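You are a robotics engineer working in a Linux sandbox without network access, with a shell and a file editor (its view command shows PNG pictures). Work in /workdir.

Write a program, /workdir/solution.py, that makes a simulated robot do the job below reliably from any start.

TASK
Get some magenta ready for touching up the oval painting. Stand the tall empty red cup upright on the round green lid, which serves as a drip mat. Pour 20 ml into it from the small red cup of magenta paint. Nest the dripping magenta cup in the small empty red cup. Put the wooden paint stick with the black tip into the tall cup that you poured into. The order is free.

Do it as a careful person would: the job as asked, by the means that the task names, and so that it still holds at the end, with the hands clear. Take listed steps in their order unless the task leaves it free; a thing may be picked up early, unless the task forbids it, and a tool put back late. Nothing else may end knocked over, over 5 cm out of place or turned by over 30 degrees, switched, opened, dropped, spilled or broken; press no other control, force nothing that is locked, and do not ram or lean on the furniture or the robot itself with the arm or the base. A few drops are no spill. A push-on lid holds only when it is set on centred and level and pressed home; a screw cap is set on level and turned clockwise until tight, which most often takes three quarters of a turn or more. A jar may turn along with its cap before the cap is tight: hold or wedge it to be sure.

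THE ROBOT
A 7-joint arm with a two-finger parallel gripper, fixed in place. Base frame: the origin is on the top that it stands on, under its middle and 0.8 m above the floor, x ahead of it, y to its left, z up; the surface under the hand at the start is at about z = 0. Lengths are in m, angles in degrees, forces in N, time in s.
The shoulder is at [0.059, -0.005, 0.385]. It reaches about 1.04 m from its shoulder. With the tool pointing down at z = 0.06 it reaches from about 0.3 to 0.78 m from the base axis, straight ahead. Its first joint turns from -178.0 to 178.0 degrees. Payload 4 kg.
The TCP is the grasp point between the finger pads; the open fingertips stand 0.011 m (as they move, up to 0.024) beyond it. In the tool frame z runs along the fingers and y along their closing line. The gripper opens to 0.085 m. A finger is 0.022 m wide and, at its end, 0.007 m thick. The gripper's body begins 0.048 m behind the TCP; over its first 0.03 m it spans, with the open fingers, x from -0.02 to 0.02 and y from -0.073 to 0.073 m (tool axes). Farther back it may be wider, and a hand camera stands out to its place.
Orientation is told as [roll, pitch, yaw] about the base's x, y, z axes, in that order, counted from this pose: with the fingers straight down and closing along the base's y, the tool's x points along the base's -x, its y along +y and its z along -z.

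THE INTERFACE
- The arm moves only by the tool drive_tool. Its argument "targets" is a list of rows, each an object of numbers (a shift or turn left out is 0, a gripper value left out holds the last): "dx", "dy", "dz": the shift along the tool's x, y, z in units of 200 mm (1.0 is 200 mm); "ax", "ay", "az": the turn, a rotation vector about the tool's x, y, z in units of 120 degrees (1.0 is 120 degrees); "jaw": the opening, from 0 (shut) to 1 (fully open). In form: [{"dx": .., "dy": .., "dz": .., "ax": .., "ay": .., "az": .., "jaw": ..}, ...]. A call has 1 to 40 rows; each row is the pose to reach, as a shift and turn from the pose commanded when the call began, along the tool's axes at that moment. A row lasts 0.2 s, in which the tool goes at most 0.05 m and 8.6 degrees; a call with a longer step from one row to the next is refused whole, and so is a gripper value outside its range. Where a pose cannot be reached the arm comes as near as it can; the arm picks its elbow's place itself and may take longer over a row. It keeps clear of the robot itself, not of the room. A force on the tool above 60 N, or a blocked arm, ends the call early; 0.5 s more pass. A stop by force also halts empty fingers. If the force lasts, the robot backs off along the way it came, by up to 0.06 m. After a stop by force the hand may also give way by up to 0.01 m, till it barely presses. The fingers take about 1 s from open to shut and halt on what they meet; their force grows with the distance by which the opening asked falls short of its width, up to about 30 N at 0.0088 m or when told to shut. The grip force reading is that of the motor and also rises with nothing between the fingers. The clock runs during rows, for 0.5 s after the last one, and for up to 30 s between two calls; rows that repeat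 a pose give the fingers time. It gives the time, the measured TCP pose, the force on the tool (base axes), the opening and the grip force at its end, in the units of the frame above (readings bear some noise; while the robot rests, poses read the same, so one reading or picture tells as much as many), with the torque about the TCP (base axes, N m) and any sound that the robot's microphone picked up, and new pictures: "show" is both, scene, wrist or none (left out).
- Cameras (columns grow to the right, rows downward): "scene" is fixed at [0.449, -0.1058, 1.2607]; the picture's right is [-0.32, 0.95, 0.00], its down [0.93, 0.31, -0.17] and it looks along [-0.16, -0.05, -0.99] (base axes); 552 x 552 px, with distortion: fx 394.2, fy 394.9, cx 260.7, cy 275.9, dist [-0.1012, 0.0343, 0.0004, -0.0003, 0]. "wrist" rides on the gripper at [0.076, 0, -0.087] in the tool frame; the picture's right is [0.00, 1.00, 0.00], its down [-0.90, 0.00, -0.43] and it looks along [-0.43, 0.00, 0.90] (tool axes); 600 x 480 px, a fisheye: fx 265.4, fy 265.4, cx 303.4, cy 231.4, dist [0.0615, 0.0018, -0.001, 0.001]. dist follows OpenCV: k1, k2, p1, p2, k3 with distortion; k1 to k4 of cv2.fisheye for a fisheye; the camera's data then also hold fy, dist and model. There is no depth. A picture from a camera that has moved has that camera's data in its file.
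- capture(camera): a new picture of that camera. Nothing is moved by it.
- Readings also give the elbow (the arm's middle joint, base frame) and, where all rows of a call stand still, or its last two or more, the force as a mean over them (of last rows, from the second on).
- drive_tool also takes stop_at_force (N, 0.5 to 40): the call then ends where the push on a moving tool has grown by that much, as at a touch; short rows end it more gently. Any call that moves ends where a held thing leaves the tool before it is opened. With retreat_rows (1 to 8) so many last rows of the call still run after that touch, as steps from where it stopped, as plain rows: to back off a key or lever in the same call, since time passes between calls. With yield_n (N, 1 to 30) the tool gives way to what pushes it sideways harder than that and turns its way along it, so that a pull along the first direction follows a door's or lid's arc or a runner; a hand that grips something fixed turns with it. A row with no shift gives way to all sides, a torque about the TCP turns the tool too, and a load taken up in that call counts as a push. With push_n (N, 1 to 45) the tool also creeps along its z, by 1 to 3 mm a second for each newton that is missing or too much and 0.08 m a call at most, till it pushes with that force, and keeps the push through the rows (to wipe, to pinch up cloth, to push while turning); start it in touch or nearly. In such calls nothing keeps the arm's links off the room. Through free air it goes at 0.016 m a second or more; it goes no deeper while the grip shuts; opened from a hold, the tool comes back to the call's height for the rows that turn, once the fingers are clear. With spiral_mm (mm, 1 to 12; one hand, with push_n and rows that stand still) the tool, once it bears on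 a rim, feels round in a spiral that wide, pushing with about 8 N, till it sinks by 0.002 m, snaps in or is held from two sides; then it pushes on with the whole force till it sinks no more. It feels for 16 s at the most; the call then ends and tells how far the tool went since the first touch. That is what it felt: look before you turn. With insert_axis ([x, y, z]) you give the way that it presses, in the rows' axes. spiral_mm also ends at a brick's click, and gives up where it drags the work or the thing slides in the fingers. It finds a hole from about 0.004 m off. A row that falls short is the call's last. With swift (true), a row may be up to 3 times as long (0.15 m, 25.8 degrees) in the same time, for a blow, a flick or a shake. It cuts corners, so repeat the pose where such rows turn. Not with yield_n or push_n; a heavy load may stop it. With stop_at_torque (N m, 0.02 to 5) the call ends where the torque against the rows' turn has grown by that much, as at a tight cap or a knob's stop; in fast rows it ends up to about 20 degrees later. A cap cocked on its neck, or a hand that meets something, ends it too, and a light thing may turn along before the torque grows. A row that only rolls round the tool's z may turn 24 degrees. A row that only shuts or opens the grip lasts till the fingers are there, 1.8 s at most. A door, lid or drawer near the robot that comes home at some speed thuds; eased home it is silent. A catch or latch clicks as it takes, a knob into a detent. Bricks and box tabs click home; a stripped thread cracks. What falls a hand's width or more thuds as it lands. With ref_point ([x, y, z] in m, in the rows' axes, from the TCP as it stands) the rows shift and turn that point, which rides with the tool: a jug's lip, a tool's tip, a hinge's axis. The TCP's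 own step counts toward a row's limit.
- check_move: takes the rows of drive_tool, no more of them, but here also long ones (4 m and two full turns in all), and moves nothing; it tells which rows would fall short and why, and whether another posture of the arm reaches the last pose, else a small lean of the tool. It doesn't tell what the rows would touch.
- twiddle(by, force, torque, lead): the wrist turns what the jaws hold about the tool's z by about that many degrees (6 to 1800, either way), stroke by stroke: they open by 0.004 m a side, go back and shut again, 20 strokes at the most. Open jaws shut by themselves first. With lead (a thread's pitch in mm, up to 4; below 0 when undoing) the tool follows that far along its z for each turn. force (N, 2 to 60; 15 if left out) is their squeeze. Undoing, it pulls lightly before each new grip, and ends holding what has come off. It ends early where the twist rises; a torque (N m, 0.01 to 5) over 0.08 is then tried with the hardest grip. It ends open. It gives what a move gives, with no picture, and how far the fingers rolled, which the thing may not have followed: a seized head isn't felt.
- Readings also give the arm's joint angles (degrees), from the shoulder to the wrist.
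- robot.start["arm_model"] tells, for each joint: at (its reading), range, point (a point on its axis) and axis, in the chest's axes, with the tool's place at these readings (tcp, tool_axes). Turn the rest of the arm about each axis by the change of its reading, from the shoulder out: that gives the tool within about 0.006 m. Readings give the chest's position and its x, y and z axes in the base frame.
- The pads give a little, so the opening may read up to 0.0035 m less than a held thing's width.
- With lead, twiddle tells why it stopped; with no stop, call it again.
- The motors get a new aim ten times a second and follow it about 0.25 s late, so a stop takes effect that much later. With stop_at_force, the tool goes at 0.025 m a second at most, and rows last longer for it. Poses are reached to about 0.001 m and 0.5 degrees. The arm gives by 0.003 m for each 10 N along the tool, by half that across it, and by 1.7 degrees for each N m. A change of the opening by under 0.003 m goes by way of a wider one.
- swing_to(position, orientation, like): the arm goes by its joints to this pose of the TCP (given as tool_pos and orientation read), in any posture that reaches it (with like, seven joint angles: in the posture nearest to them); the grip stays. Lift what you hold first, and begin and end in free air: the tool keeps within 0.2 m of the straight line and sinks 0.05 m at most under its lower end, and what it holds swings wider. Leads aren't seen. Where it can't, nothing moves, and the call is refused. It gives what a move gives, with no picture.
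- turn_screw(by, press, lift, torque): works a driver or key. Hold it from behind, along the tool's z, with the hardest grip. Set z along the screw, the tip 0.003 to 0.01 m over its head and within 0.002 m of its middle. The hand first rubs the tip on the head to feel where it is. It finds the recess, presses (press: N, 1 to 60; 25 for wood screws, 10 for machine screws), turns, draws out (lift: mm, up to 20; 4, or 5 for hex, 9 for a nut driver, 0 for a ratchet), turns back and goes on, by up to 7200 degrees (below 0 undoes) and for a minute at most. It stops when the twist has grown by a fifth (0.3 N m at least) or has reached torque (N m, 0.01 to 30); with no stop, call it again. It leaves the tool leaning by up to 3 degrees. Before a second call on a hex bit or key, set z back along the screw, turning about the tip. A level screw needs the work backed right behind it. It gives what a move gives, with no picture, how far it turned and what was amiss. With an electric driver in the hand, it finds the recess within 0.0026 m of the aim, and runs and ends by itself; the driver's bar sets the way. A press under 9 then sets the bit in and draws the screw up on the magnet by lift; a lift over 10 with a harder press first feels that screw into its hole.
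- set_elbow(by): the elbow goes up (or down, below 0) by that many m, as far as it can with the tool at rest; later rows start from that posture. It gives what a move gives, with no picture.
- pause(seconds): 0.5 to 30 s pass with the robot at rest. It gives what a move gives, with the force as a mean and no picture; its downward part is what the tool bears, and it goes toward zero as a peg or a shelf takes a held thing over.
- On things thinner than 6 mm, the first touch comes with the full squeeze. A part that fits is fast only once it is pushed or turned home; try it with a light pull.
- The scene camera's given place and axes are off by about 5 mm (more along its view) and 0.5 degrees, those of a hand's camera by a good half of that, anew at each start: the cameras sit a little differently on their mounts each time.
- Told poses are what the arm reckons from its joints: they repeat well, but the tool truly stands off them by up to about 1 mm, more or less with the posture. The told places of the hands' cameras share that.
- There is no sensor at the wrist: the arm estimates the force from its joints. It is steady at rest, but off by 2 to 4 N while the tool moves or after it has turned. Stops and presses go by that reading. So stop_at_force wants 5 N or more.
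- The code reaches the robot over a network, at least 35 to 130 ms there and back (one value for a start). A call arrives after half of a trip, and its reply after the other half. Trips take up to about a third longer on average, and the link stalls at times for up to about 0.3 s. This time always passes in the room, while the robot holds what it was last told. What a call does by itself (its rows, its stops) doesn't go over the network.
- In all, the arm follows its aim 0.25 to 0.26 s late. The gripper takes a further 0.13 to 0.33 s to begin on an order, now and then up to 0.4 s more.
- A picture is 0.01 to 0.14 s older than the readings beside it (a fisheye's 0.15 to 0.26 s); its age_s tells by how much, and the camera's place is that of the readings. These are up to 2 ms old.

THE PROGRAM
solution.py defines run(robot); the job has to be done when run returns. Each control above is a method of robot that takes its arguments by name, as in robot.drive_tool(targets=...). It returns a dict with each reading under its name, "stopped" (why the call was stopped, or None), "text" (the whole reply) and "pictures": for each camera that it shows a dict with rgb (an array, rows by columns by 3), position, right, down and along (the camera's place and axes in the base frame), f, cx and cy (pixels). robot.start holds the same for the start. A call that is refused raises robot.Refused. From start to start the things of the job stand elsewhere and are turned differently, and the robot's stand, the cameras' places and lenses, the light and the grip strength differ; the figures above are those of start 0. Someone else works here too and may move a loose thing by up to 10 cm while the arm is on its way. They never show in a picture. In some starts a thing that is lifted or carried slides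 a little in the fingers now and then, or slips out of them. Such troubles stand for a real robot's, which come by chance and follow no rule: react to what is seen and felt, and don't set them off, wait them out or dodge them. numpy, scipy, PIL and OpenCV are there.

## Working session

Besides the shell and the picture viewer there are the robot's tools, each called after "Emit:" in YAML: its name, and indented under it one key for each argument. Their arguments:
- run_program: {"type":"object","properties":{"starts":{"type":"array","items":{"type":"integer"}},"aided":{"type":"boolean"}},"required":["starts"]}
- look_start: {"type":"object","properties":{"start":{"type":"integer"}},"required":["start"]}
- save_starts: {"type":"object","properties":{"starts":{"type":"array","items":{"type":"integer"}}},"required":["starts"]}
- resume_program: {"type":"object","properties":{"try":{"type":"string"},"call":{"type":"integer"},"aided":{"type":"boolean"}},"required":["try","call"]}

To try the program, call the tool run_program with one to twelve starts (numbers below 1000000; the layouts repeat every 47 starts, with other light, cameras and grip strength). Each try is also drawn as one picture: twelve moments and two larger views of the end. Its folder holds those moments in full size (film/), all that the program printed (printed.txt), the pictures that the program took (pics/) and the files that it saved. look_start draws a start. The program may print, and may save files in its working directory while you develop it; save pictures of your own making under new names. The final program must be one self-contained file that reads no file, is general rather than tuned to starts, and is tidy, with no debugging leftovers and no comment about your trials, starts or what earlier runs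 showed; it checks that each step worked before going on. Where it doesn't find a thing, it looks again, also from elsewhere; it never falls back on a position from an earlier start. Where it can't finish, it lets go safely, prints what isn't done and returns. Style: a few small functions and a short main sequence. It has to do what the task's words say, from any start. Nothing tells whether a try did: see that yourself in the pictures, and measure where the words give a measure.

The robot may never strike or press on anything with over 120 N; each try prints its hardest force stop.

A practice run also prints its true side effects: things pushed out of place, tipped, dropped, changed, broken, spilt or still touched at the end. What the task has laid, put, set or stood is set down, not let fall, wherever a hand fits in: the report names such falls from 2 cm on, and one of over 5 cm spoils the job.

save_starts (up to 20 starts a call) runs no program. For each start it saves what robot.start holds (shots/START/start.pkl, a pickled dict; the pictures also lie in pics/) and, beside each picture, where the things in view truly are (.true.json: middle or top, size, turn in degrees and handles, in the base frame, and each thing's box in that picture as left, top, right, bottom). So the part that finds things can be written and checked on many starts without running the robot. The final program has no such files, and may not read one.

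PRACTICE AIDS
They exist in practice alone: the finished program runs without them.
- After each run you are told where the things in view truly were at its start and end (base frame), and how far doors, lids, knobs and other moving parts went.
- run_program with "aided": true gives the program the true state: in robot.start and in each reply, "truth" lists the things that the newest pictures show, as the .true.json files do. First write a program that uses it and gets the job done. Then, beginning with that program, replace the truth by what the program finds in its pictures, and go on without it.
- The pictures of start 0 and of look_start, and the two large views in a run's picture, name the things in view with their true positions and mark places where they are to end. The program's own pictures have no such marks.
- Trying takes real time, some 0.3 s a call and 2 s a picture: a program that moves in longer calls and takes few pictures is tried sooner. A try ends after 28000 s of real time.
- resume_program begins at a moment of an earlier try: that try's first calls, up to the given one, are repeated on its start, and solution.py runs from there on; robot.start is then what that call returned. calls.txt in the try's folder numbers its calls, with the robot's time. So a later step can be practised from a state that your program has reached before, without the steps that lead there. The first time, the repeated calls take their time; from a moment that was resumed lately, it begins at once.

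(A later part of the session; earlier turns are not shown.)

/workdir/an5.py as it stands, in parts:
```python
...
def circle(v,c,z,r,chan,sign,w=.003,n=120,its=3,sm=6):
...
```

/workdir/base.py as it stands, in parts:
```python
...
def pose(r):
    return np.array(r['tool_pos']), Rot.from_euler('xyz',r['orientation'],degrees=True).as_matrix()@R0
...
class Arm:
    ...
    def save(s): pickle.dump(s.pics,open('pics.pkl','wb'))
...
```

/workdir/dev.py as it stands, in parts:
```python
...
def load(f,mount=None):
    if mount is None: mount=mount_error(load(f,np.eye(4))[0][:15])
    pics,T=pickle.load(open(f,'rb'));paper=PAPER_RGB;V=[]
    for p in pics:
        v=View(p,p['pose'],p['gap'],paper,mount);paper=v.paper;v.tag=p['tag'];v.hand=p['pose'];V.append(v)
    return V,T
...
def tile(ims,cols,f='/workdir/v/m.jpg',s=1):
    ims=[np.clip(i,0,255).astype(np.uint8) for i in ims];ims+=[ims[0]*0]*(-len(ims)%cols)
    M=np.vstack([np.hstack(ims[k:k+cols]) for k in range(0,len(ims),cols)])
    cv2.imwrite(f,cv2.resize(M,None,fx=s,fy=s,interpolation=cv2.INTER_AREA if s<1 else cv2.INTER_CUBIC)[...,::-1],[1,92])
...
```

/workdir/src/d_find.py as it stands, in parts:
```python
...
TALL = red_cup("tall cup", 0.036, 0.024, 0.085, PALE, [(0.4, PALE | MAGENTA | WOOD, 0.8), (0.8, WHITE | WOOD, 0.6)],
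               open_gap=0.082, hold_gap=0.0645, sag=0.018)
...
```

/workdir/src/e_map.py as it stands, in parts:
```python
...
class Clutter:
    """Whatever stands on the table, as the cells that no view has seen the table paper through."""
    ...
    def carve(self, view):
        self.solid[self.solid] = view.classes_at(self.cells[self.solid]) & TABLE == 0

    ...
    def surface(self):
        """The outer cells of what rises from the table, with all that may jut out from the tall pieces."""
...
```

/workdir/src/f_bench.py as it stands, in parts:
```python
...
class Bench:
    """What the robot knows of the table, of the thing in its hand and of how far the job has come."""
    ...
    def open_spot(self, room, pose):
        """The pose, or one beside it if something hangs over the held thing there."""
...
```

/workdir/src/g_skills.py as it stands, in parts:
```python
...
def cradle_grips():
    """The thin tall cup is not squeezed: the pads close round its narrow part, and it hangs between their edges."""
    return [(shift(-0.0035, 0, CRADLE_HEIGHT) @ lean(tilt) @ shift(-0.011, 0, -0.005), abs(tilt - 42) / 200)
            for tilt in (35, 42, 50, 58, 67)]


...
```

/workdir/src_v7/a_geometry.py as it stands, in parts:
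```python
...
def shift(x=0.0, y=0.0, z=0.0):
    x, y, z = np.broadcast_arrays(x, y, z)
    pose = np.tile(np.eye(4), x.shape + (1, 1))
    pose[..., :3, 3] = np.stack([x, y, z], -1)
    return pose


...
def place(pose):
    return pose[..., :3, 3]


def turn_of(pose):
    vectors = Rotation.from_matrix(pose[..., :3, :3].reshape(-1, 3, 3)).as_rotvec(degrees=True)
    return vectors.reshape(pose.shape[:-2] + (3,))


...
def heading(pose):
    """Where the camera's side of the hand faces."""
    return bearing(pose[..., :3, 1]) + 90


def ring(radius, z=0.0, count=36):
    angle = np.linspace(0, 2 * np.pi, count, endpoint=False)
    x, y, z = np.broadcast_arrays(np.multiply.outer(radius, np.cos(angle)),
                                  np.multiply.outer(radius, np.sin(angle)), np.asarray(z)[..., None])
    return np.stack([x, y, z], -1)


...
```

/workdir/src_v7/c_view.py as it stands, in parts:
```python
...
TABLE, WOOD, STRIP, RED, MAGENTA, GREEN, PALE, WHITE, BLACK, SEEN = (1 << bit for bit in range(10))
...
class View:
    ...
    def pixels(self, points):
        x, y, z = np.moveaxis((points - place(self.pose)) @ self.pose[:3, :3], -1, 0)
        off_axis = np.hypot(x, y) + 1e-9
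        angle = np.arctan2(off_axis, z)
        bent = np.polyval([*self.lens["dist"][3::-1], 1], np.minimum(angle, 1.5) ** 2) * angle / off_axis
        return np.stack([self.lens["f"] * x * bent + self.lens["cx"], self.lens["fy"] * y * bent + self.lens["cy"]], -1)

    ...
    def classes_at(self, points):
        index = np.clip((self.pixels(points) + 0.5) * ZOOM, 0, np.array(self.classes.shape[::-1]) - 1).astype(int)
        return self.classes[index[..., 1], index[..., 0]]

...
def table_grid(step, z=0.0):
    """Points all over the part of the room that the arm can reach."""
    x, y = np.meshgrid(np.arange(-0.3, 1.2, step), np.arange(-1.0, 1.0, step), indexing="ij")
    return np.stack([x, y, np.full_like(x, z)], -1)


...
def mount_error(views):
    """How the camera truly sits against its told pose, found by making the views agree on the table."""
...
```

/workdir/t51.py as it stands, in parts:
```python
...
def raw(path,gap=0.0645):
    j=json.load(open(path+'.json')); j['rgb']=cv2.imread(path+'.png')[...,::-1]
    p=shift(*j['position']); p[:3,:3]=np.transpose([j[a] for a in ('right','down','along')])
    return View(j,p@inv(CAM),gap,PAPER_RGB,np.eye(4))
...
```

```bash
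cd /workdir && ls runs/060_start552/pics | grep png | awk -F_ '$1>=128 && $1<=150' | tr '\n' ' '; cat x.py; python3 - <<'EOF'
from PIL import Image
import glob
fs=['runs/060_start552/pics/137_wrist.png','runs/060_start552/pics/142_wrist.png','runs/060_start552/film/06_190s.png']
ims=[Image.open(f).convert('RGB') for f in fs]
print([i.size for i in ims])
W=sum(i.size[0] for i in ims);H=max(i.size[1] for i in ims)
m=Image.new('RGB',(W,H));x=0
for i in ims: m.paste(i,(x,0));x+=i.size[0]
m.save('v/m.jpg',quality=88)
EOF
```

```text
129_wrist.png 131_wrist.png 137_wrist.png 142_wrist.png class Done(Exception): pass
_travel = Bench.travel
def travel(b, room, goal, then=()):
    if b.held is not TALL: return _travel(b, room, goal, then)
    arm = b.arm
    def follow(path, speed=1.0, **o):
        path = np.array([arm.pose, *path])
        pickle.dump(dict(path=path, pts=room.tree.data, grip=b.grip, solid=b.clutter.cells[b.clutter.solid]), open('path.pkl', 'wb'))
        for p in resample(path, np.linspace(0, 0.6, 19)[1:]):
            Arm.follow(arm, [p], 0.55); b.shoot(); t = TRUTH['mixing cup']
            print(np.round(place(p), 3), t['centre'], t['tilt'], '%.3f' % b.gap_along(room, [p, p], 0.06))
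        print([(n, t['centre'], t.get('size')) for n, t in TRUTH.items() if 'spray' in n or 'pump' in n or 'jug' in n])
        raise Done()
    arm.follow = follow
    return _travel(b, room, goal, then)
Bench.travel = travel
[(600, 480), (600, 480), (640, 400)]
```

View /workdir/v/m.jpg

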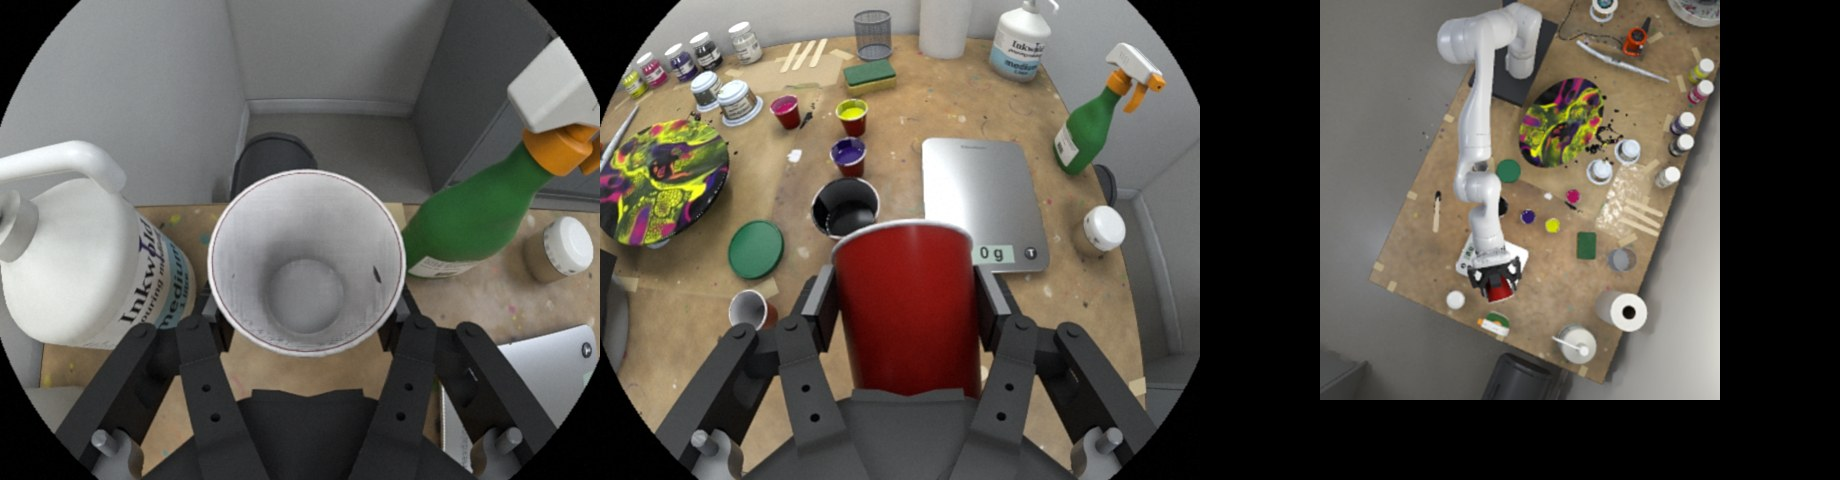

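Emit:
resume_program:
  try: "060_start552"
  call: 118
  aided: true

```text
start 552: the program ran to its end; ended at 190 s after 2 calls; force stops 0; side effects: cup mix tipped; cup mix is still touched; picture: runs/063_start552/film.png
truly, at the start (base frame, m): mixing cup middle [0.465, -0.803, 0.043], turned -56.0 degrees; tub lid middle [0.144, -0.269, 0.005], turned 147.0 degrees; cup of magenta paint middle [0.413, -0.35, 0.024], turned -29.0 degrees; spare paint cup middle [0.072, -0.38, 0.024], turned 132.0 degrees; paint stick middle [-0.014, -0.588, 0.001], turned 20.0 degrees; cup of purple paint middle [0.295, -0.48, 0.024], turned -159.0 degrees; cup of black paint middle [0.185, -0.495, 0.043], turned -90.0 degrees; cup of yellow paint middle [0.385, -0.475, 0.024], turned -160.0 degrees; oval painting middle [0.272, -0.118, 0.063], turned -105.0 degrees; yoghurt pot middle [0.472, -0.217, 0.03], turned 53.0 degrees; sponge middle [0.524, -0.489, 0.016]
truly, at the end (base frame, m): mixing cup middle [0.287, -0.72, 0.37], turned 45.0 degrees; tub lid middle [0.164, -0.349, 0.005], turned 147.0 degrees; cup of magenta paint middle [0.413, -0.35, 0.024], turned -29.0 degrees; spare paint cup middle [0.072, -0.38, 0.024], turned 132.0 degrees; paint stick middle [-0.014, -0.588, 0.001], turned 20.0 degrees; small spray bottle middle [0.33, -0.85, 0.112], turned 0.0 degrees; medium pump middle [0.59, -0.81, 0.196], slid to -0.0 (shut 0.0, open 0.013); dial middle [0.18, -0.84, 0.048], turned to 0.0 degrees (shut 0.0, open 355.0); kitchen scale middle [0.24, -0.67, 0.009], turned -90.0 degrees; kitchen scale tare button middle [0.154, -0.725, 0.019], slid to -0.0 (shut 0.0, open 0.002); kitchen timer middle [0.18, -0.84, 0.017],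 turned -80.0 degrees; cup of black paint middle [0.185, -0.495, 0.043], turned -90.0 degrees; cup of purple paint middle [0.295, -0.48, 0.024], turned -159.0 degrees; medium jug middle [0.61, -0.81, 0.082], turned -90.0 degrees; cup of yellow paint middle [0.385, -0.475, 0.024], turned -160.0 degrees
truly, parts that move: blower switch slides from 0 (shut) to 9 (open) mm: 0 at the start, 0 to 0 on the way, 0 at the end; spinner knob turns from 0 (shut) to 90 (open) degrees: 0 at the start, 0 to 0 on the way, 0 at the end; kitchen scale tare button slides from 0 (shut) to 2 (open) mm: -0 at the start, -0 to -0 on the way, -0 at the end; small spray bottle trigger turns from 0 (shut) to 20 (open) degrees: -0 at the start, -0 to -0 on the way, -0 at the end; spinner platter turns from 0 (shut) to 360 (open) degrees: 0 at the start, 0 to 0 on the way, 0 at the end; medium pump slides from 0 (shut) to 13 (open) mm: -0 at the start, -0 to -0 on the way, -0 at the end; dial turns from 0 (shut) to 355 (open) degrees: 0 at the start, 0 to 0 on the way, 0 at the end
t: 189.7
tool_pos: [0.2989, -0.731, 0.3799]
orientation: [-0.2, 50.0, 124.0]
wrist_force: [1.0, 1.1, -0.9]
torque: [0.14, -0.17, -0.24]
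finger_gap: 0.0653
gripper_force: 1.7
joint angles: [-94.3, 41.8, -28.4, 76.2, -0.7, 18.3, 25.2]
elbow: [0.0332, -0.277, 0.6999]
joints allow a turn about the tool's z of: [250.0, -200.0]
chest position: [0.0001, -0.0, 0.3846]
chest axes: [[1.0, 0.0, 0.0], [0.0, 1.0, 0.0], [0.0, 0.0, 1.0]]
{'name': 'mixing cup', 'centre': [0.287, -0.72, 0.37], 'size': [0.072, 0.068, 0.085], 'yaw': 45.0, 'tilt': 94, 'foot_top_z': [0.318, 0.423]}
{'name': 'mixing cup', 'centre': [0.287, -0.72, 0.37], 'size': [0.072, 0.068, 0.085], 'yaw': 45.0, 'tilt': 94, 'foot_top_z': [0.318, 0.423]}
```

Emit:
resume_program:
  try: "060_start552"
  call: 117
  aided: true

```text
start 552: the program ran to its end; ended at 184 s after 2 calls; force stops 0; side effects: cup mix is still touched; picture: runs/064_start552/film.png
truly, at the start (base frame, m): mixing cup middle [0.465, -0.803, 0.043], turned -56.0 degrees; tub lid middle [0.144, -0.269, 0.005], turned 147.0 degrees; cup of magenta paint middle [0.413, -0.35, 0.024], turned -29.0 degrees; spare paint cup middle [0.072, -0.38, 0.024], turned 132.0 degrees; paint stick middle [-0.014, -0.588, 0.001], turned 20.0 degrees; cup of purple paint middle [0.295, -0.48, 0.024], turned -159.0 degrees; cup of black paint middle [0.185, -0.495, 0.043], turned -90.0 degrees; cup of yellow paint middle [0.385, -0.475, 0.024], turned -160.0 degrees; oval painting middle [0.272, -0.118, 0.063], turned -105.0 degrees; yoghurt pot middle [0.472, -0.217, 0.03], turned 53.0 degrees; sponge middle [0.524, -0.489, 0.016]
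truly, at the end (base frame, m): mixing cup middle [0.464, -0.803, 0.105], turned -56.0 degrees; tub lid middle [0.164, -0.349, 0.005], turned 147.0 degrees; cup of magenta paint middle [0.413, -0.35, 0.024], turned -29.0 degrees; spare paint cup middle [0.072, -0.38, 0.024], turned 132.0 degrees; paint stick middle [-0.014, -0.588, 0.001], turned 20.0 degrees; small spray bottle middle [0.33, -0.85, 0.112], turned 0.0 degrees; medium pump middle [0.6, -0.81, 0.196], slid to -0.0 (shut 0.0, open 0.013); medium jug middle [0.62, -0.81, 0.082], turned -90.0 degrees; small spray bottle trigger middle [0.299, -0.85, 0.18], turned to -0.0 degrees (shut 0.0, open 20.0); kitchen roll middle [0.685, -0.65, 0.115], turned -90.0 degrees; kitchen scale middle [0.24, -0.67, 0.009], turned -90.0 degrees; dial middle [0.18, -0.84, 0.048], turned to 0.0 degrees (shut 0.0, open 355.0); kitchen timer middle [0.18, -0.84, 0.017], turned -80.0 degrees; sponge middle [0.524, -0.489, 0.016]; kitchen scale tare button middle [0.154, -0.725, 0.019], slid to -0.0 (shut 0.0, open 0.002); cup of yellow paint middle [0.385, -0.475, 0.024], turned -160.0 degrees
truly, parts that move: blower switch slides from 0 (shut) to 9 (open) mm: 0 at the start, 0 to 0 on the way, 0 at the end; spinner knob turns from 0 (shut) to 90 (open) degrees: 0 at the start, 0 to 0 on the way, 0 at the end; kitchen scale tare button slides from 0 (shut) to 2 (open) mm: -0 at the start, -0 to -0 on the way, -0 at the end; small spray bottle trigger turns from 0 (shut) to 20 (open) degrees: -0 at the start, -0 to -0 on the way, -0 at the end; spinner platter turns from 0 (shut) to 360 (open) degrees: 0 at the start, 0 to 0 on the way, 0 at the end; medium pump slides from 0 (shut) to 13 (open) mm: -0 at the start, -0 to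 -0 on the way, -0 at the end; dial turns from 0 (shut) to 355 (open) degrees: 0 at the start, 0 to 0 on the way, 0 at the end
every row is in reach
{'name': 'mixing cup', 'centre': [0.464, -0.803, 0.105], 'size': [0.072, 0.068, 0.085], 'yaw': -56.0, 'tilt': 1, 'foot_top_z': [0.062, 0.148]}
{'name': 'mixing cup', 'centre': [0.464, -0.803, 0.105], 'size': [0.072, 0.068, 0.085], 'yaw': -56.0, 'tilt': 1, 'foot_top_z': [0.062, 0.148]}
```

```bash
cd /workdir; cat runs/061_start552/printed.txt; python3 - <<'EOF'
import pickle, numpy as np
from dev import *
np.set_printoptions(precision=3, suppress=True, linewidth=200)
d=pickle.load(open('runs/061_start552/path.pkl','rb'))
for p in d['path']: print(place(p), '%.0f'%heading(p), '%.0f'%np.degrees(np.arctan2(p[2,0],-p[2,2])))
print(d['grip'])
EOF
```

```text
[ 0.487 -0.765  0.128] [0.486, -0.782, 0.112] 1 0.033
[ 0.487 -0.765  0.166] [0.486, -0.781, 0.149] 1 0.033
[ 0.487 -0.765  0.203] [0.487, -0.781, 0.187] 1 0.033
[ 0.487 -0.765  0.241] [0.485, -0.781, 0.224] 1 0.037
[ 0.487 -0.765  0.278] [0.487, -0.781, 0.261] 1 0.047
[ 0.487 -0.765  0.316] [0.486, -0.782, 0.3] 1 0.056
[ 0.487 -0.765  0.353] [0.486, -0.78, 0.336] 1 0.060
[ 0.476 -0.764  0.38 ] [0.476, -0.779, 0.364] 1 0.060
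[ 0.439 -0.757  0.38 ] [0.441, -0.773, 0.363] 1 0.057
[ 0.403 -0.748  0.38 ] [0.405, -0.763, 0.363] 1 0.051
[ 0.367 -0.737  0.38 ] [0.37, -0.753, 0.363] 1 0.051
[ 0.331 -0.725  0.38 ] [0.336, -0.74, 0.363] 1 0.053
[ 0.297 -0.71   0.38 ] [0.303, -0.725, 0.362] 1 0.060
[ 0.263 -0.694  0.38 ] [0.27, -0.708, 0.363] 1 0.052
[ 0.23  -0.676  0.38 ] [0.238, -0.689, 0.363] 1 0.051
[ 0.198 -0.657  0.38 ] [0.207, -0.669, 0.363] 1 0.051
[ 0.167 -0.635  0.38 ] [0.178, -0.646, 0.363] 1 0.051
[ 0.138 -0.612  0.38 ] [0.149, -0.622, 0.363] 1 0.051
[('small spray bottle trigger', [0.299, -0.85, 0.18], None), ('medium pump', [0.6, -0.81, 0.196], None), ('medium jug', [0.62, -0.81, 0.082], [0.112, 0.112, 0.164]), ('small spray bottle', [0.33, -0.85, 0.112], [0.099, 0.052, 0.225])]
~~~^^^^^^^^^^^^
  File "solution.py", line 1347, in run
    steps[0](bench)
    ~~~~~~~~^^^^^^^
  File "solution.py", line 1235, in stand_tall_cup
    path = bring(bench, STAND)(STAND.path)
           ~~~~~^^^^^^^^^^^^^^
  File "solution.py", line 1128, in bring
    move = bench.approach(ranked(room, job.thing, ways))
  File "solution.py", line 1391, in g
    try: r = f(*a, **k)
             ~^^^^^^^^^
  File "solution.py", line 874, in approach
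    if self.travel(room, move.way_in[0], [*move.way_in[1:], *move.way_out]):
       ~~~~~~~~~~~^^^^^^^^^^^^^^^^^^^^^^^^^^^^^^^^^^^^^^^^^^^^^^^^^^^^^^^^^
  File "solution.py", line 1457, in travel
    return _travel(b, room, goal, then)
  File "solution.py", line 867, in travel
    arm.follow(way, 0.55 if self.held else 1.0)
    ~~~~~~~~~~^^^^^^^^^^^^^^^^^^^^^^^^^^^^^^^^^
  File "solution.py", line 1455, in follow
    raise Done()
<run_path>.Done

[ 0.466 -0.787  0.121] -90 50
[ 0.487 -0.765  0.121] -90 50
[ 0.487 -0.765  0.173] -90 50
[ 0.487 -0.765  0.224] -90 50
[ 0.487 -0.765  0.276] -90 50
[ 0.487 -0.765  0.328] -90 50
[ 0.487 -0.765  0.38 ] -90 50
[ 0.442 -0.757  0.38 ] -85 50
[ 0.398 -0.747  0.38 ] -79 50
[ 0.356 -0.734  0.38 ] -74 50
[ 0.316 -0.719  0.38 ] -69 50
[ 0.277 -0.702  0.38 ] -63 50
[ 0.24  -0.683  0.38 ] -58 50
[ 0.206 -0.662  0.38 ] -53 50
[ 0.173 -0.64   0.38 ] -47 50
[ 0.142 -0.616  0.38 ] -42 50
[ 0.114 -0.59   0.38 ] -37 50
[ 0.088 -0.564  0.38 ] -31 50
[ 0.064 -0.536  0.38 ] -26 50
[ 0.043 -0.507  0.38 ] -21 50
[ 0.024 -0.478  0.38 ] -15 50
[ 0.007 -0.448  0.38 ] -10 50
[ 0.007 -0.448  0.332] -10 50
[ 0.007 -0.448  0.284] -10 50
[ 0.007 -0.448  0.237] -10 50
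[ 0.007 -0.448  0.189] -10 50
[ 0.007 -0.448  0.141] -10 50
[ 0.007 -0.448  0.141] -10 50
[[ 0.64  -0.001  0.768 -0.014]
 [-0.002 -1.     0.001  0.   ]
 [ 0.768 -0.002 -0.64   0.046]
 [ 0.     0.     0.     1.   ]]
```

```bash
cd /workdir && cat t51.py | head -40; cat dev.py; cat t52.py | head -40; ls runs/060_start552/pics | grep png | head -40 | tr '\n' ' '; cat runs/060_start552/pics/137_wrist.json | head -c 900
```

```text
from dev import *
import json
v0=view(54,20,0); CAM=inv(v0.hand)@v0.pose@inv(shots(54,20)[-1]['mount'])
def raw(path,gap=0.0645):
    j=json.load(open(path+'.json')); j['rgb']=cv2.imread(path+'.png')[...,::-1]
    p=shift(*j['position']); p[:3,:3]=np.transpose([j[a] for a in ('right','down','along')])
    return View(j,p@inv(CAM),gap,PAPER_RGB,np.eye(4))
def fits(v,pose):
    sw=pose@shift(z=0.065)@pitch(np.arange(-60,61,15))@shift(z=-0.065)
    return [refine([v],TALL.outline,s,[0.004,0.001,0.008,0,4,0]) for s in sw]
def show(tag,v,pose):
    t=time.time(); F=fits(v,pose); b=max(F,key=lambda f:f[1])
    print(tag,'old %.2f'%refine([v],TALL.outline[:1],pose,[0.004,0.001,0.008,0,0,0])[1],np.round([f[1] for f in F],2),'best',np.round(turn_of(inv(pose)@b[0])[1]),np.round(1e3*place(inv(pose@shift(z=.065))@b[0]@shift(z=.065))),'%.1fs'%(time.time()-t))
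if __name__=='__main__':
  grip=cradle_grips()[1][0]
  for p in ['055_start517/pics/071_wrist','055_start517/pics/077_wrist']+['057_start517/pics/%03d_wrist'%i for i in (73,76,78,80,82,85,87,89)]:
    v=raw('runs/'+p); show(p[-18:],v,v.hand@inv(grip))
  for run in (53,54):
    for d in sorted(glob.glob('runs/%03d_start*'%run)):
        s=int(d.split('start')[1])
        for i,p in enumerate(shots(run,s)):
            if p['held']=='tall cup':
                v=view(run,s,i); show('%d %d %d'%(run,s,i),v,v.hand@inv(p['grip']))
        import dev; dev._c.clear()
import pickle,glob,time,sys,os
src=''.join(open(f).read() for f in sorted(glob.glob('/workdir/src/*.py')))
exec(compile(src,'src','exec'))
np.set_printoptions(precision=3,suppress=True,linewidth=200)
def load(f,mount=None):
    if mount is None: mount=mount_error(load(f,np.eye(4))[0][:15])
    pics,T=pickle.load(open(f,'rb'));paper=PAPER_RGB;V=[]
    for p in pics:
        v=View(p,p['pose'],p['gap'],paper,mount);paper=v.paper;v.tag=p['tag'];v.hand=p['pose'];V.append(v)
    return V,T
def paint(v):
    im=np.zeros(v.classes.shape+(3,),np.uint8);im[v.classes&SEEN>0]=(0,0,160)
    for b,c in((TABLE,(150,110,60)),(WOOD,(255,220,120)),(RED,(255,0,0)),(MAGENTA,(255,0,255)),(GREEN,(0,200,0)),(BLACK,(40,40,40)),(PALE,(220,220,220))): im[v.classes&b>0]=c
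    return cv2.resize(im,v.rgb.shape[1::-1],interpolation=cv2.INTER_AREA)
def tile(ims,cols,f='/workdir/v/m.jpg',s=1):
    ims=[np.clip(i,0,255).astype(np.uint8) for i in ims];ims+=[ims[0]*0]*(-len(ims)%cols)
    M=np.vstack([np.hstack(ims[k:k+cols]) for k in range(0,len(ims),cols)])
    cv2.imwrite(f,cv2.resize(M,None,fx=s,fy=s,interpolation=cv2.INTER_AREA if s<1 else cv2.INTER_CUBIC)[...,::-1],[1,92])
NAMES = {TALL: 'mixing cup', SPARE: 'spare paint cup', PAINT: 'cup of magenta paint', LID: 'tub lid', STICK: 'paint stick', PAINTING: 'oval painting'}
_c={}
def shots(run,s):
    k=(run,s)
    if k not in _c: _c[k]=pickle.load(open(f'/workdir/runs/{run:03d}_start{s}/pics.pkl','rb'))[0]
    return _c[k]
def view(run,s,i):
    S=shots(run,s);p=S[i];v=View(p,p['pose'],p['gap'],PAPER_RGB,S[-1]['mount']);v.p=p;v.hand=p['pose'];return v
def tpose(v,th):
    t=v.p['truth'][NAMES[th]]
    if th is STICK: return shift(*t['centre'][:2])@yaw(t['yaw']+90)@shift(-(STICK_TIP+STICK_END)/2)
    return shift(*t['centre'][:2],0 if th is PAINTING else round(t['centre'][2]-th.height/2,3))@yaw(t['yaw'])
def crop(v,pt,r=60,z=3,cl=True):
    u,w=np.clip(v.pixels(np.array(pt)).astype(int),r,[600-r,480-r]);a=v.rgb[w-r:w+r,u-r:u+r]
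    o=[cv2.resize(a,None,fx=z,fy=z,interpolation=cv2.INTER_CUBIC)]
    if cl: o.append(cv2.resize(paint(v)[w-r:w+r,u-r:u+r],None,fx=z,fy=z,interpolation=cv2.INTER_NEAREST))
    return o
from t51 import *
import dev
mouth=ring(np.array([0.02,0.033]),0.085,18).reshape(-1,3)
def show(tag,v,pose):
    A=np.arange(0,80,5)
    sw=shift(z=0.051)@pitch(A)@shift(z=-0.051)
    sc=agreement([v],[Patch(mouth,RED,True,1)],pose@sw@shift(z=-0.018))
    a=A[np.argmax(sc<0.1)]
    p=pose@shift(z=0.051)@pitch(a)@shift(z=-0.051)
    print(tag,np.round(sc,2),a,'%.2f'%refine([v],TALL.outline[:1],p,[0.004,0.001,0.008,0,0,0])[1],'tilt %.0f'%np.degrees(np.arccos(-v.hand[2,2])))
grip=cradle_grips()[1][0]
for p in ['055_start517/pics/071_wrist','055_start517/pics/077_wrist']+['057_start517/pics/%03d_wrist'%i for i in (73,76,78,80,82,85,87,89)]:
    v=raw('runs/'+p); show(p[-18:],v,v.hand@inv(grip))
for run in (50,53,54,):
    for d in sorted(glob.glob('runs/%03d_start*'%run)):
        s=int(d.split('start')[1])
        for i,p in enumerate(shots(run,s)):
            if p['held']=='tall cup':
                v=view(run,s,i); show('%d %d %d'%(run,s,i),v,v.hand@inv(p['grip']))
        dev._c.clear()
000_scene.png 000_wrist.png 005_wrist.png 009_wrist.png 012_wrist.png 016_wrist.png 019_wrist.png 022_wrist.png 026_wrist.png 029_wrist.png 033_wrist.png 036_wrist.png 040_wrist.png 044_wrist.png 052_wrist.png 054_wrist.png 067_wrist.png 071_wrist.png 074_wrist.png 078_wrist.png 081_wrist.png 085_wrist.png 088_wrist.png 091_wrist.png 095_wrist.png 098_wrist.png 101_wrist.png 105_wrist.png 108_wrist.png 112_wrist.png 117_wrist.png 120_wrist.png 123_wrist.png 129_wrist.png 131_wrist.png 137_wrist.png 142_wrist.png 154_wrist.png 157_wrist.png 161_wrist.png {"position": [0.4647, -0.77, 0.2353], "right": [-1.0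, 0.0006, 0.0001], "down": [0.0006, 0.9099, -0.4147], "along": [-0.0004, -0.4147, -0.9099], "f": 265.4, "cx": 303.4, "cy": 231.4, "fy": 265.4, "dist": [0.0615, 0.0018, -0.001, 0.001], "model": "fisheye", "age_s": 0.197}
```

```bash
cd /workdir && cat > t53.py <<'EOF'
from t51 import *
fs=sorted(glob.glob('runs/060_start552/pics/*_wrist.png'))[1:]
fs=[f[:-4] for f in fs if int(f.split('/')[-1][:3])<=137]
V=[raw(f,0.085) for f in fs]
m=mount_error(V[:10]); print(place(m),turn_of(m))
for v in V: v.pose=v.pose@m
c=Clutter(V[:10])
def rep(tag):
    s=c.cells[c.solid]; k=(abs(s[:,1]+0.81)<0.04)&(s[:,0]>0.44)&(s[:,0]<0.6)&(s[:,2]>0.17)&(s[:,2]<0.24)
    su=c.surface(); ku=(abs(su[:,1]+0.81)<0.04)&(su[:,0]>0.44)&(su[:,0]<0.6)&(su[:,2]>0.17)&(su[:,2]<0.24)
    print(tag,k.sum(),s[k][:,0].min() if k.any() else None,ku.sum(),su[ku][:,0].min() if ku.any() else None)
rep('survey')
for f,v in zip(fs[10:],V[10:]):
    c.carve(v); rep(f[-9:])
s=c.cells[c.solid]; k=(abs(s[:,1]+0.81)<0.04)&(s[:,0]>0.44)&(s[:,0]<0.57)&(s[:,2]>0.15)&(s[:,2]<0.24); print(s[k])
ims=[]
for f,v in zip(fs,V):
    p=np.array([0.55,-0.81,0.2])
    if v.classes_at(p)&SEEN and norm(p-place(v.pose))<0.55:
        u,w=np.clip(v.pixels(p).astype(int),60,[540,420]); a=v.rgb.copy()
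        for x in np.arange(0.5,0.61,0.02): cv2.circle(a,tuple(np.round(v.pixels(np.array([x,-0.81,0.2]))).astype(int).tolist()),1,(0,0,255),-1)
        a=cv2.resize(a[w-60:w+60,u-60:u+60],None,fx=3,fy=3); cv2.putText(a,f[-9:-6],(5,20),0,.7,(255,0,0),2); ims.append(a)
tile(ims,4)
EOF
python3 t53.py
```

```text
[-0.     0.    -0.003] [-0.251 -0.001  0.042]
survey 889 0.44000000000000067 56 0.5300000000000007
040_wrist 889 0.44000000000000067 56 0.5300000000000007
044_wrist 889 0.44000000000000067 56 0.5300000000000007
052_wrist 889 0.44000000000000067 56 0.5300000000000007
054_wrist 889 0.44000000000000067 56 0.5300000000000007
067_wrist 889 0.44000000000000067 56 0.5300000000000007
071_wrist 889 0.44000000000000067 56 0.5300000000000007
074_wrist 889 0.44000000000000067 56 0.5300000000000007
078_wrist 889 0.44000000000000067 56 0.5300000000000007
081_wrist 889 0.44000000000000067 56 0.5300000000000007
085_wrist 889 0.44000000000000067 56 0.5300000000000007
088_wrist 889 0.44000000000000067 56 0.5300000000000007
091_wrist 889 0.44000000000000067 56 0.5300000000000007
095_wrist 889 0.44000000000000067 56 0.5300000000000007
098_wrist 889 0.44000000000000067 56 0.5300000000000007
101_wrist 889 0.44000000000000067 56 0.5300000000000007
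105_wrist 889 0.44000000000000067 56 0.5300000000000007
108_wrist 889 0.44000000000000067 56 0.5300000000000007
112_wrist 889 0.44000000000000067 56 0.5300000000000007
117_wrist 880 0.44000000000000067 95 0.44000000000000067
120_wrist 824 0.44000000000000067 180 0.44000000000000067
123_wrist 689 0.44000000000000067 191 0.44000000000000067
129_wrist 689 0.44000000000000067 191 0.44000000000000067
131_wrist 689 0.44000000000000067 180 0.44000000000000067
137_wrist 688 0.44000000000000067 180 0.44000000000000067
[[ 0.44  -0.85   0.155]
 [ 0.44  -0.85   0.165]
 [ 0.44  -0.85   0.175]
 ...
 [ 0.56  -0.78   0.215]
 [ 0.56  -0.78   0.225]
 [ 0.56  -0.78   0.235]]
```

View /workdir/v/m.jpg

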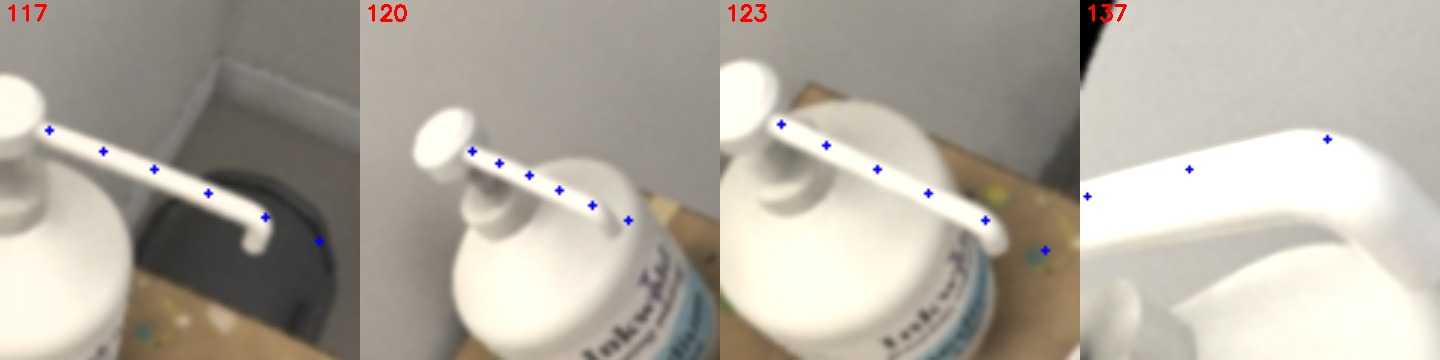

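```bash
cd /workdir && cat > t54.py <<'EOF'
from t51 import *
import matplotlib; matplotlib.use('Agg'); import matplotlib.pyplot as plt
fs=sorted(glob.glob('runs/060_start552/pics/*_wrist.png'))[1:]
fs=[f[:-4] for f in fs if int(f.split('/')[-1][:3])<=137]
V=[raw(f,0.085) for f in fs]
m=mount_error(V[:10])
for v in V: v.pose=v.pose@m
class A: gap=0.0653
b=Bench(A()); b.clutter=c=Clutter(V[:10]); b.poses[TALL]=shift(0.465,-0.803)
for v in V[10:-1]: c.carve(v); b.room()
c.carve(V[-1]); b.held=TALL; A.pose=V[-1].hand; b.grip=cradle_grips()[2][0]
room=b.room(); print(place(b.open_spot(room,A.pose))-place(A.pose))
pts=room.tree.data; sol=c.cells[c.solid]
fig,ax=plt.subplots(2,3,figsize=(15,9))
for a,z in zip(ax.flat,(0.045,0.125,0.165,0.195,0.225,0.265)):
    k=abs(sol[:,2]-z)<0.004; a.plot(sol[k,0],sol[k,1],'s',c='0.8',ms=6)
    k=abs(pts[:,2]-z)<0.004; a.plot(pts[k,0],pts[k,1],'r.'); a.set_title(z); a.set_xlim(.25,.75); a.set_ylim(-.98,-.6); a.set_aspect(1)
    a.plot([.515,.6],[-.81,-.81],'b'); r=ring(.036)+[.465,-.803,0]; a.plot(r[:,0],r[:,1],'g'); a.plot(.33,-.85,'go')
    a.contour(c.cells[:,:,0,0],c.cells[:,:,0,1],c.inner_table,[.5],colors='k')
plt.tight_layout(); plt.savefig('v/m.jpg',dpi=85)
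EOF
python3 t54.py
```

```text
Traceback (most recent call last):
  File "/workdir/t54.py", line 2, in <module>
    import matplotlib; matplotlib.use('Agg'); import matplotlib.pyplot as plt
    ^^^^^^^^^^^^^^^^^
ModuleNotFoundError: No module named 'matplotlib'
```

View /workdir/v/m.jpg

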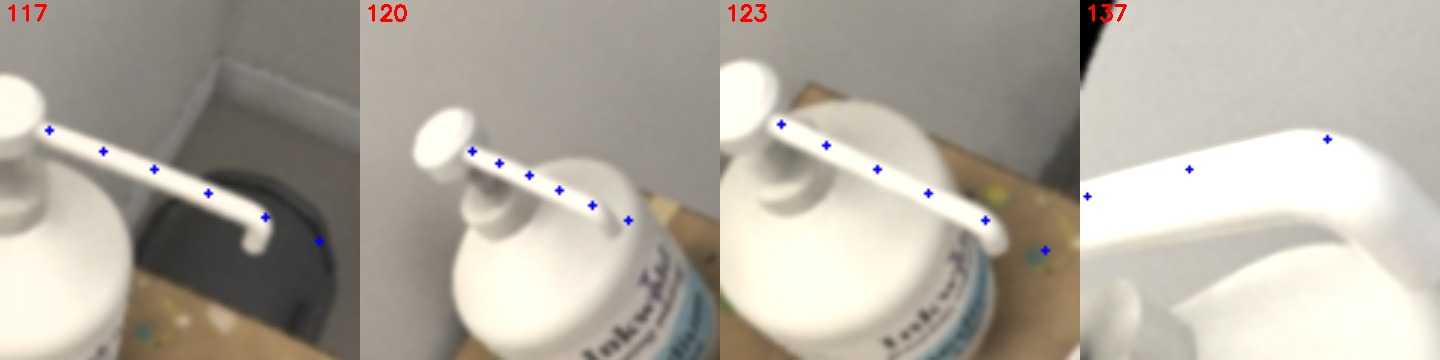

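```bash
cd /workdir && cat > t54.py <<'EOF'
from t51 import *
def slices(c,pts,marks,x0=.25,x1=.75,y0=-.98,y1=-.6,zs=(0.045,0.125,0.165,0.195,0.225,0.265)):
    S=900; sol=c.cells[c.solid]; ims=[]
    P=lambda p:(int((p[0]-x0)*S),int((y1-p[1])*S))
    for z in zs:
        im=np.full((int((y1-y0)*S),int((x1-x0)*S),3),255,np.uint8)
        for p in c.cells[:,:,0][c.inner_table]: cv2.circle(im,P(p),5,(255,235,200),-1)
        for p in sol[abs(sol[:,2]-z)<0.004]: cv2.circle(im,P(p),3,(170,170,170),-1)
        for p in pts[abs(pts[:,2]-z)<0.004]: cv2.circle(im,P(p),2,(255,0,0),-1)
        for p in marks: cv2.circle(im,P(p),1,(0,0,255),-1)
        cv2.putText(im,str(z),(5,20),0,.7,(0,0,0),2); im[:,-2:]=0; im[-2:]=0; ims.append(im)
    tile(ims,3)
def bench_of(run,last,tall,grip):
    fs=sorted(glob.glob('runs/%s/pics/*_wrist.png'%run))[1:]
    fs=[f[:-4] for f in fs if int(f.split('/')[-1][:3])<=last]
    V=[raw(f,0.085) for f in fs]
    m=mount_error(V[:10])
    for v in V: v.pose=v.pose@m
    class A: gap=0.0653
    b=Bench(A()); b.clutter=c=Clutter(V[:10]); b.poses[TALL]=shift(*tall)
    for v in V[10:-1]: c.carve(v)
    b.room(); c.carve(V[-1]); b.held=TALL; A.pose=V[-1].hand; b.grip=grip
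    return b
if __name__=='__main__':
    b=bench_of('060_start552',137,(0.465,-0.803),cradle_grips()[2][0])
    room=b.room(); print(place(b.open_spot(room,b.arm.pose))-place(b.arm.pose))
    slices(b.clutter,room.tree.data,np.r_[np.linspace([.515,-.81,0],[.6,-.81,0]),ring(.036)+[.465,-.803,0],ring(.056)+[.62,-.81,0],ring(.03)+[.33,-.85,0]])
EOF
python3 t54.py
```

```text
[0.03 0.   0.  ]
```

View /workdir/v/m.jpg

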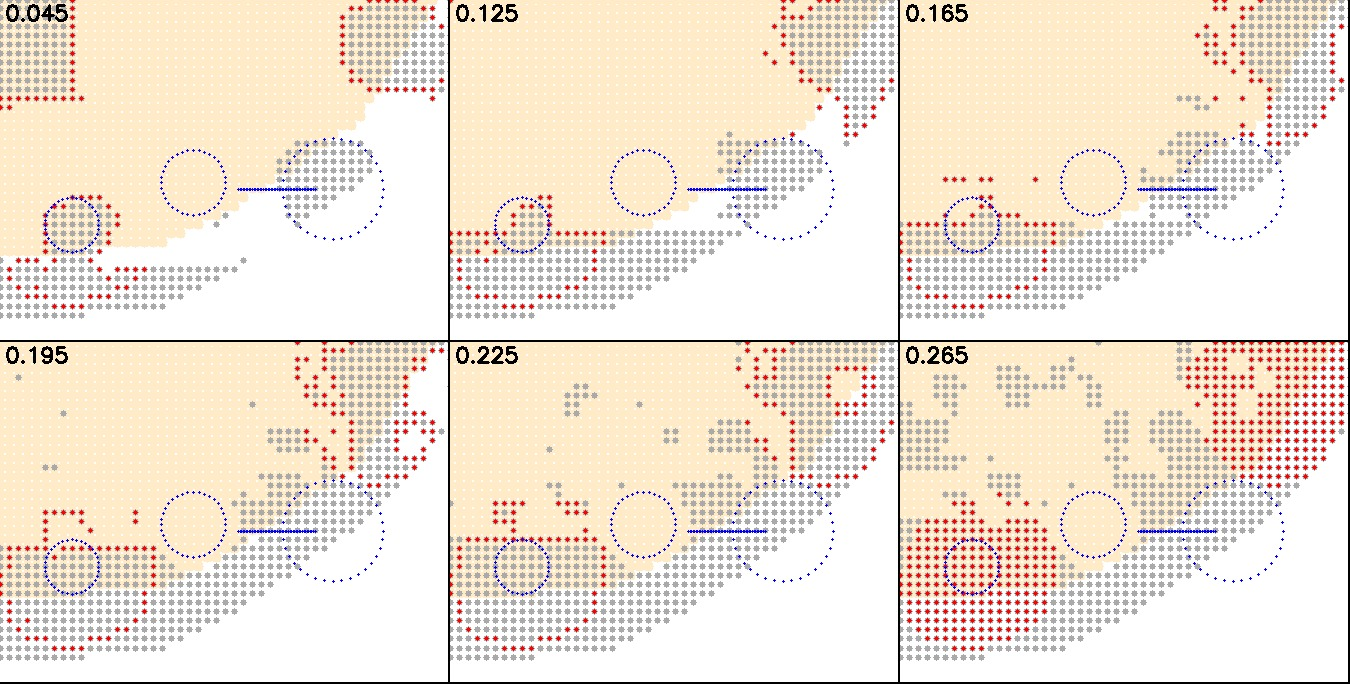

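```bash
cd /workdir && cat > t55.py <<'EOF'
from t51 import *
from multiprocessing import Pool
def views_of(d,n=10):
    fs=sorted(glob.glob(d+'/pics/*_wrist.png'))[1:1+n]
    return [raw(f[:-4],0.085) for f in fs]
def one(d):
    V=views_of(d); g=table_grid(0.01,0.005)
    paper=sum(v.classes_at(g)&TABLE for v in V)>=2
    parts,_=ndimage.label(ndimage.binary_opening(paper)); main=parts==np.bincount(parts[parts>0]).argmax()
    pts=np.argwhere(main.T)
    im=np.zeros(main.shape+(3,),np.uint8); im[paper]=(90,90,90); im[main]=(200,170,120)
    im=cv2.resize(im,None,fx=2,fy=2,interpolation=cv2.INTER_NEAREST)
    cv2.polylines(im,[cv2.convexHull(pts)*2+1],True,(255,0,0),1)
    r=cv2.minAreaRect(pts); cv2.polylines(im,[np.round(cv2.boxPoints(r)*2+1).astype(np.int32)],True,(0,255,255),1)
    s=int(d.split('start')[1]); cv2.putText(im,'%d'%(s%47),(5,20),0,.7,(255,255,255),2)
    return im,(s%47,np.round(sorted(r[1]),1),round(r[2],1))
if __name__=='__main__':
    ds=sorted(glob.glob('runs/055_start*')+glob.glob('runs/060_start*'))
    R=Pool(4).map(one,ds)
    for _,t in R: print(t)
    tile([i for i,_ in R],6,s=.8)
EOF
nproc; time python3 t55.py
```

```text
2
(0, array([ 92., 129.]), 90.0)
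(1, array([ 89.1, 169.7]), 45.0)
(2, array([ 93., 139.]), 90.0)
(3, array([ 89.8, 168.3]), 45.0)
(4, array([ 89.8, 171.8]), 45.0)
(5, array([ 89.8, 172.5]), 45.0)
(6, array([ 89.8, 169.5]), 45.6)
(7, array([ 89.8, 165.1]), 45.4)
(8, array([ 90.5, 169.7]), 45.0)
(9, array([ 92., 128.]), 0.0)
(10, array([ 88., 116.]), 90.0)
(11, array([ 89.8, 166.9]), 45.0)
(24, array([ 89.1, 169.7]), 45.0)
(25, array([ 92., 129.]), 90.0)
(26, array([ 89., 160.]), 90.0)
(27, array([ 90.5, 170.4]), 45.0)
(28, array([ 89.8, 170.4]), 45.0)
(29, array([ 90.5, 168.3]), 45.0)
(30, array([ 89.1, 171.1]), 45.0)
(31, array([ 90.5, 170.4]), 45.0)
(32, array([ 91., 129.]), 0.0)
(33, array([ 90.5, 169.7]), 45.0)
(34, array([ 89.1, 171.1]), 45.0)
(35, array([ 88., 170.]), 90.0)
real	0m35.544s
user	0m55.976s
sys	0m11.345s
```

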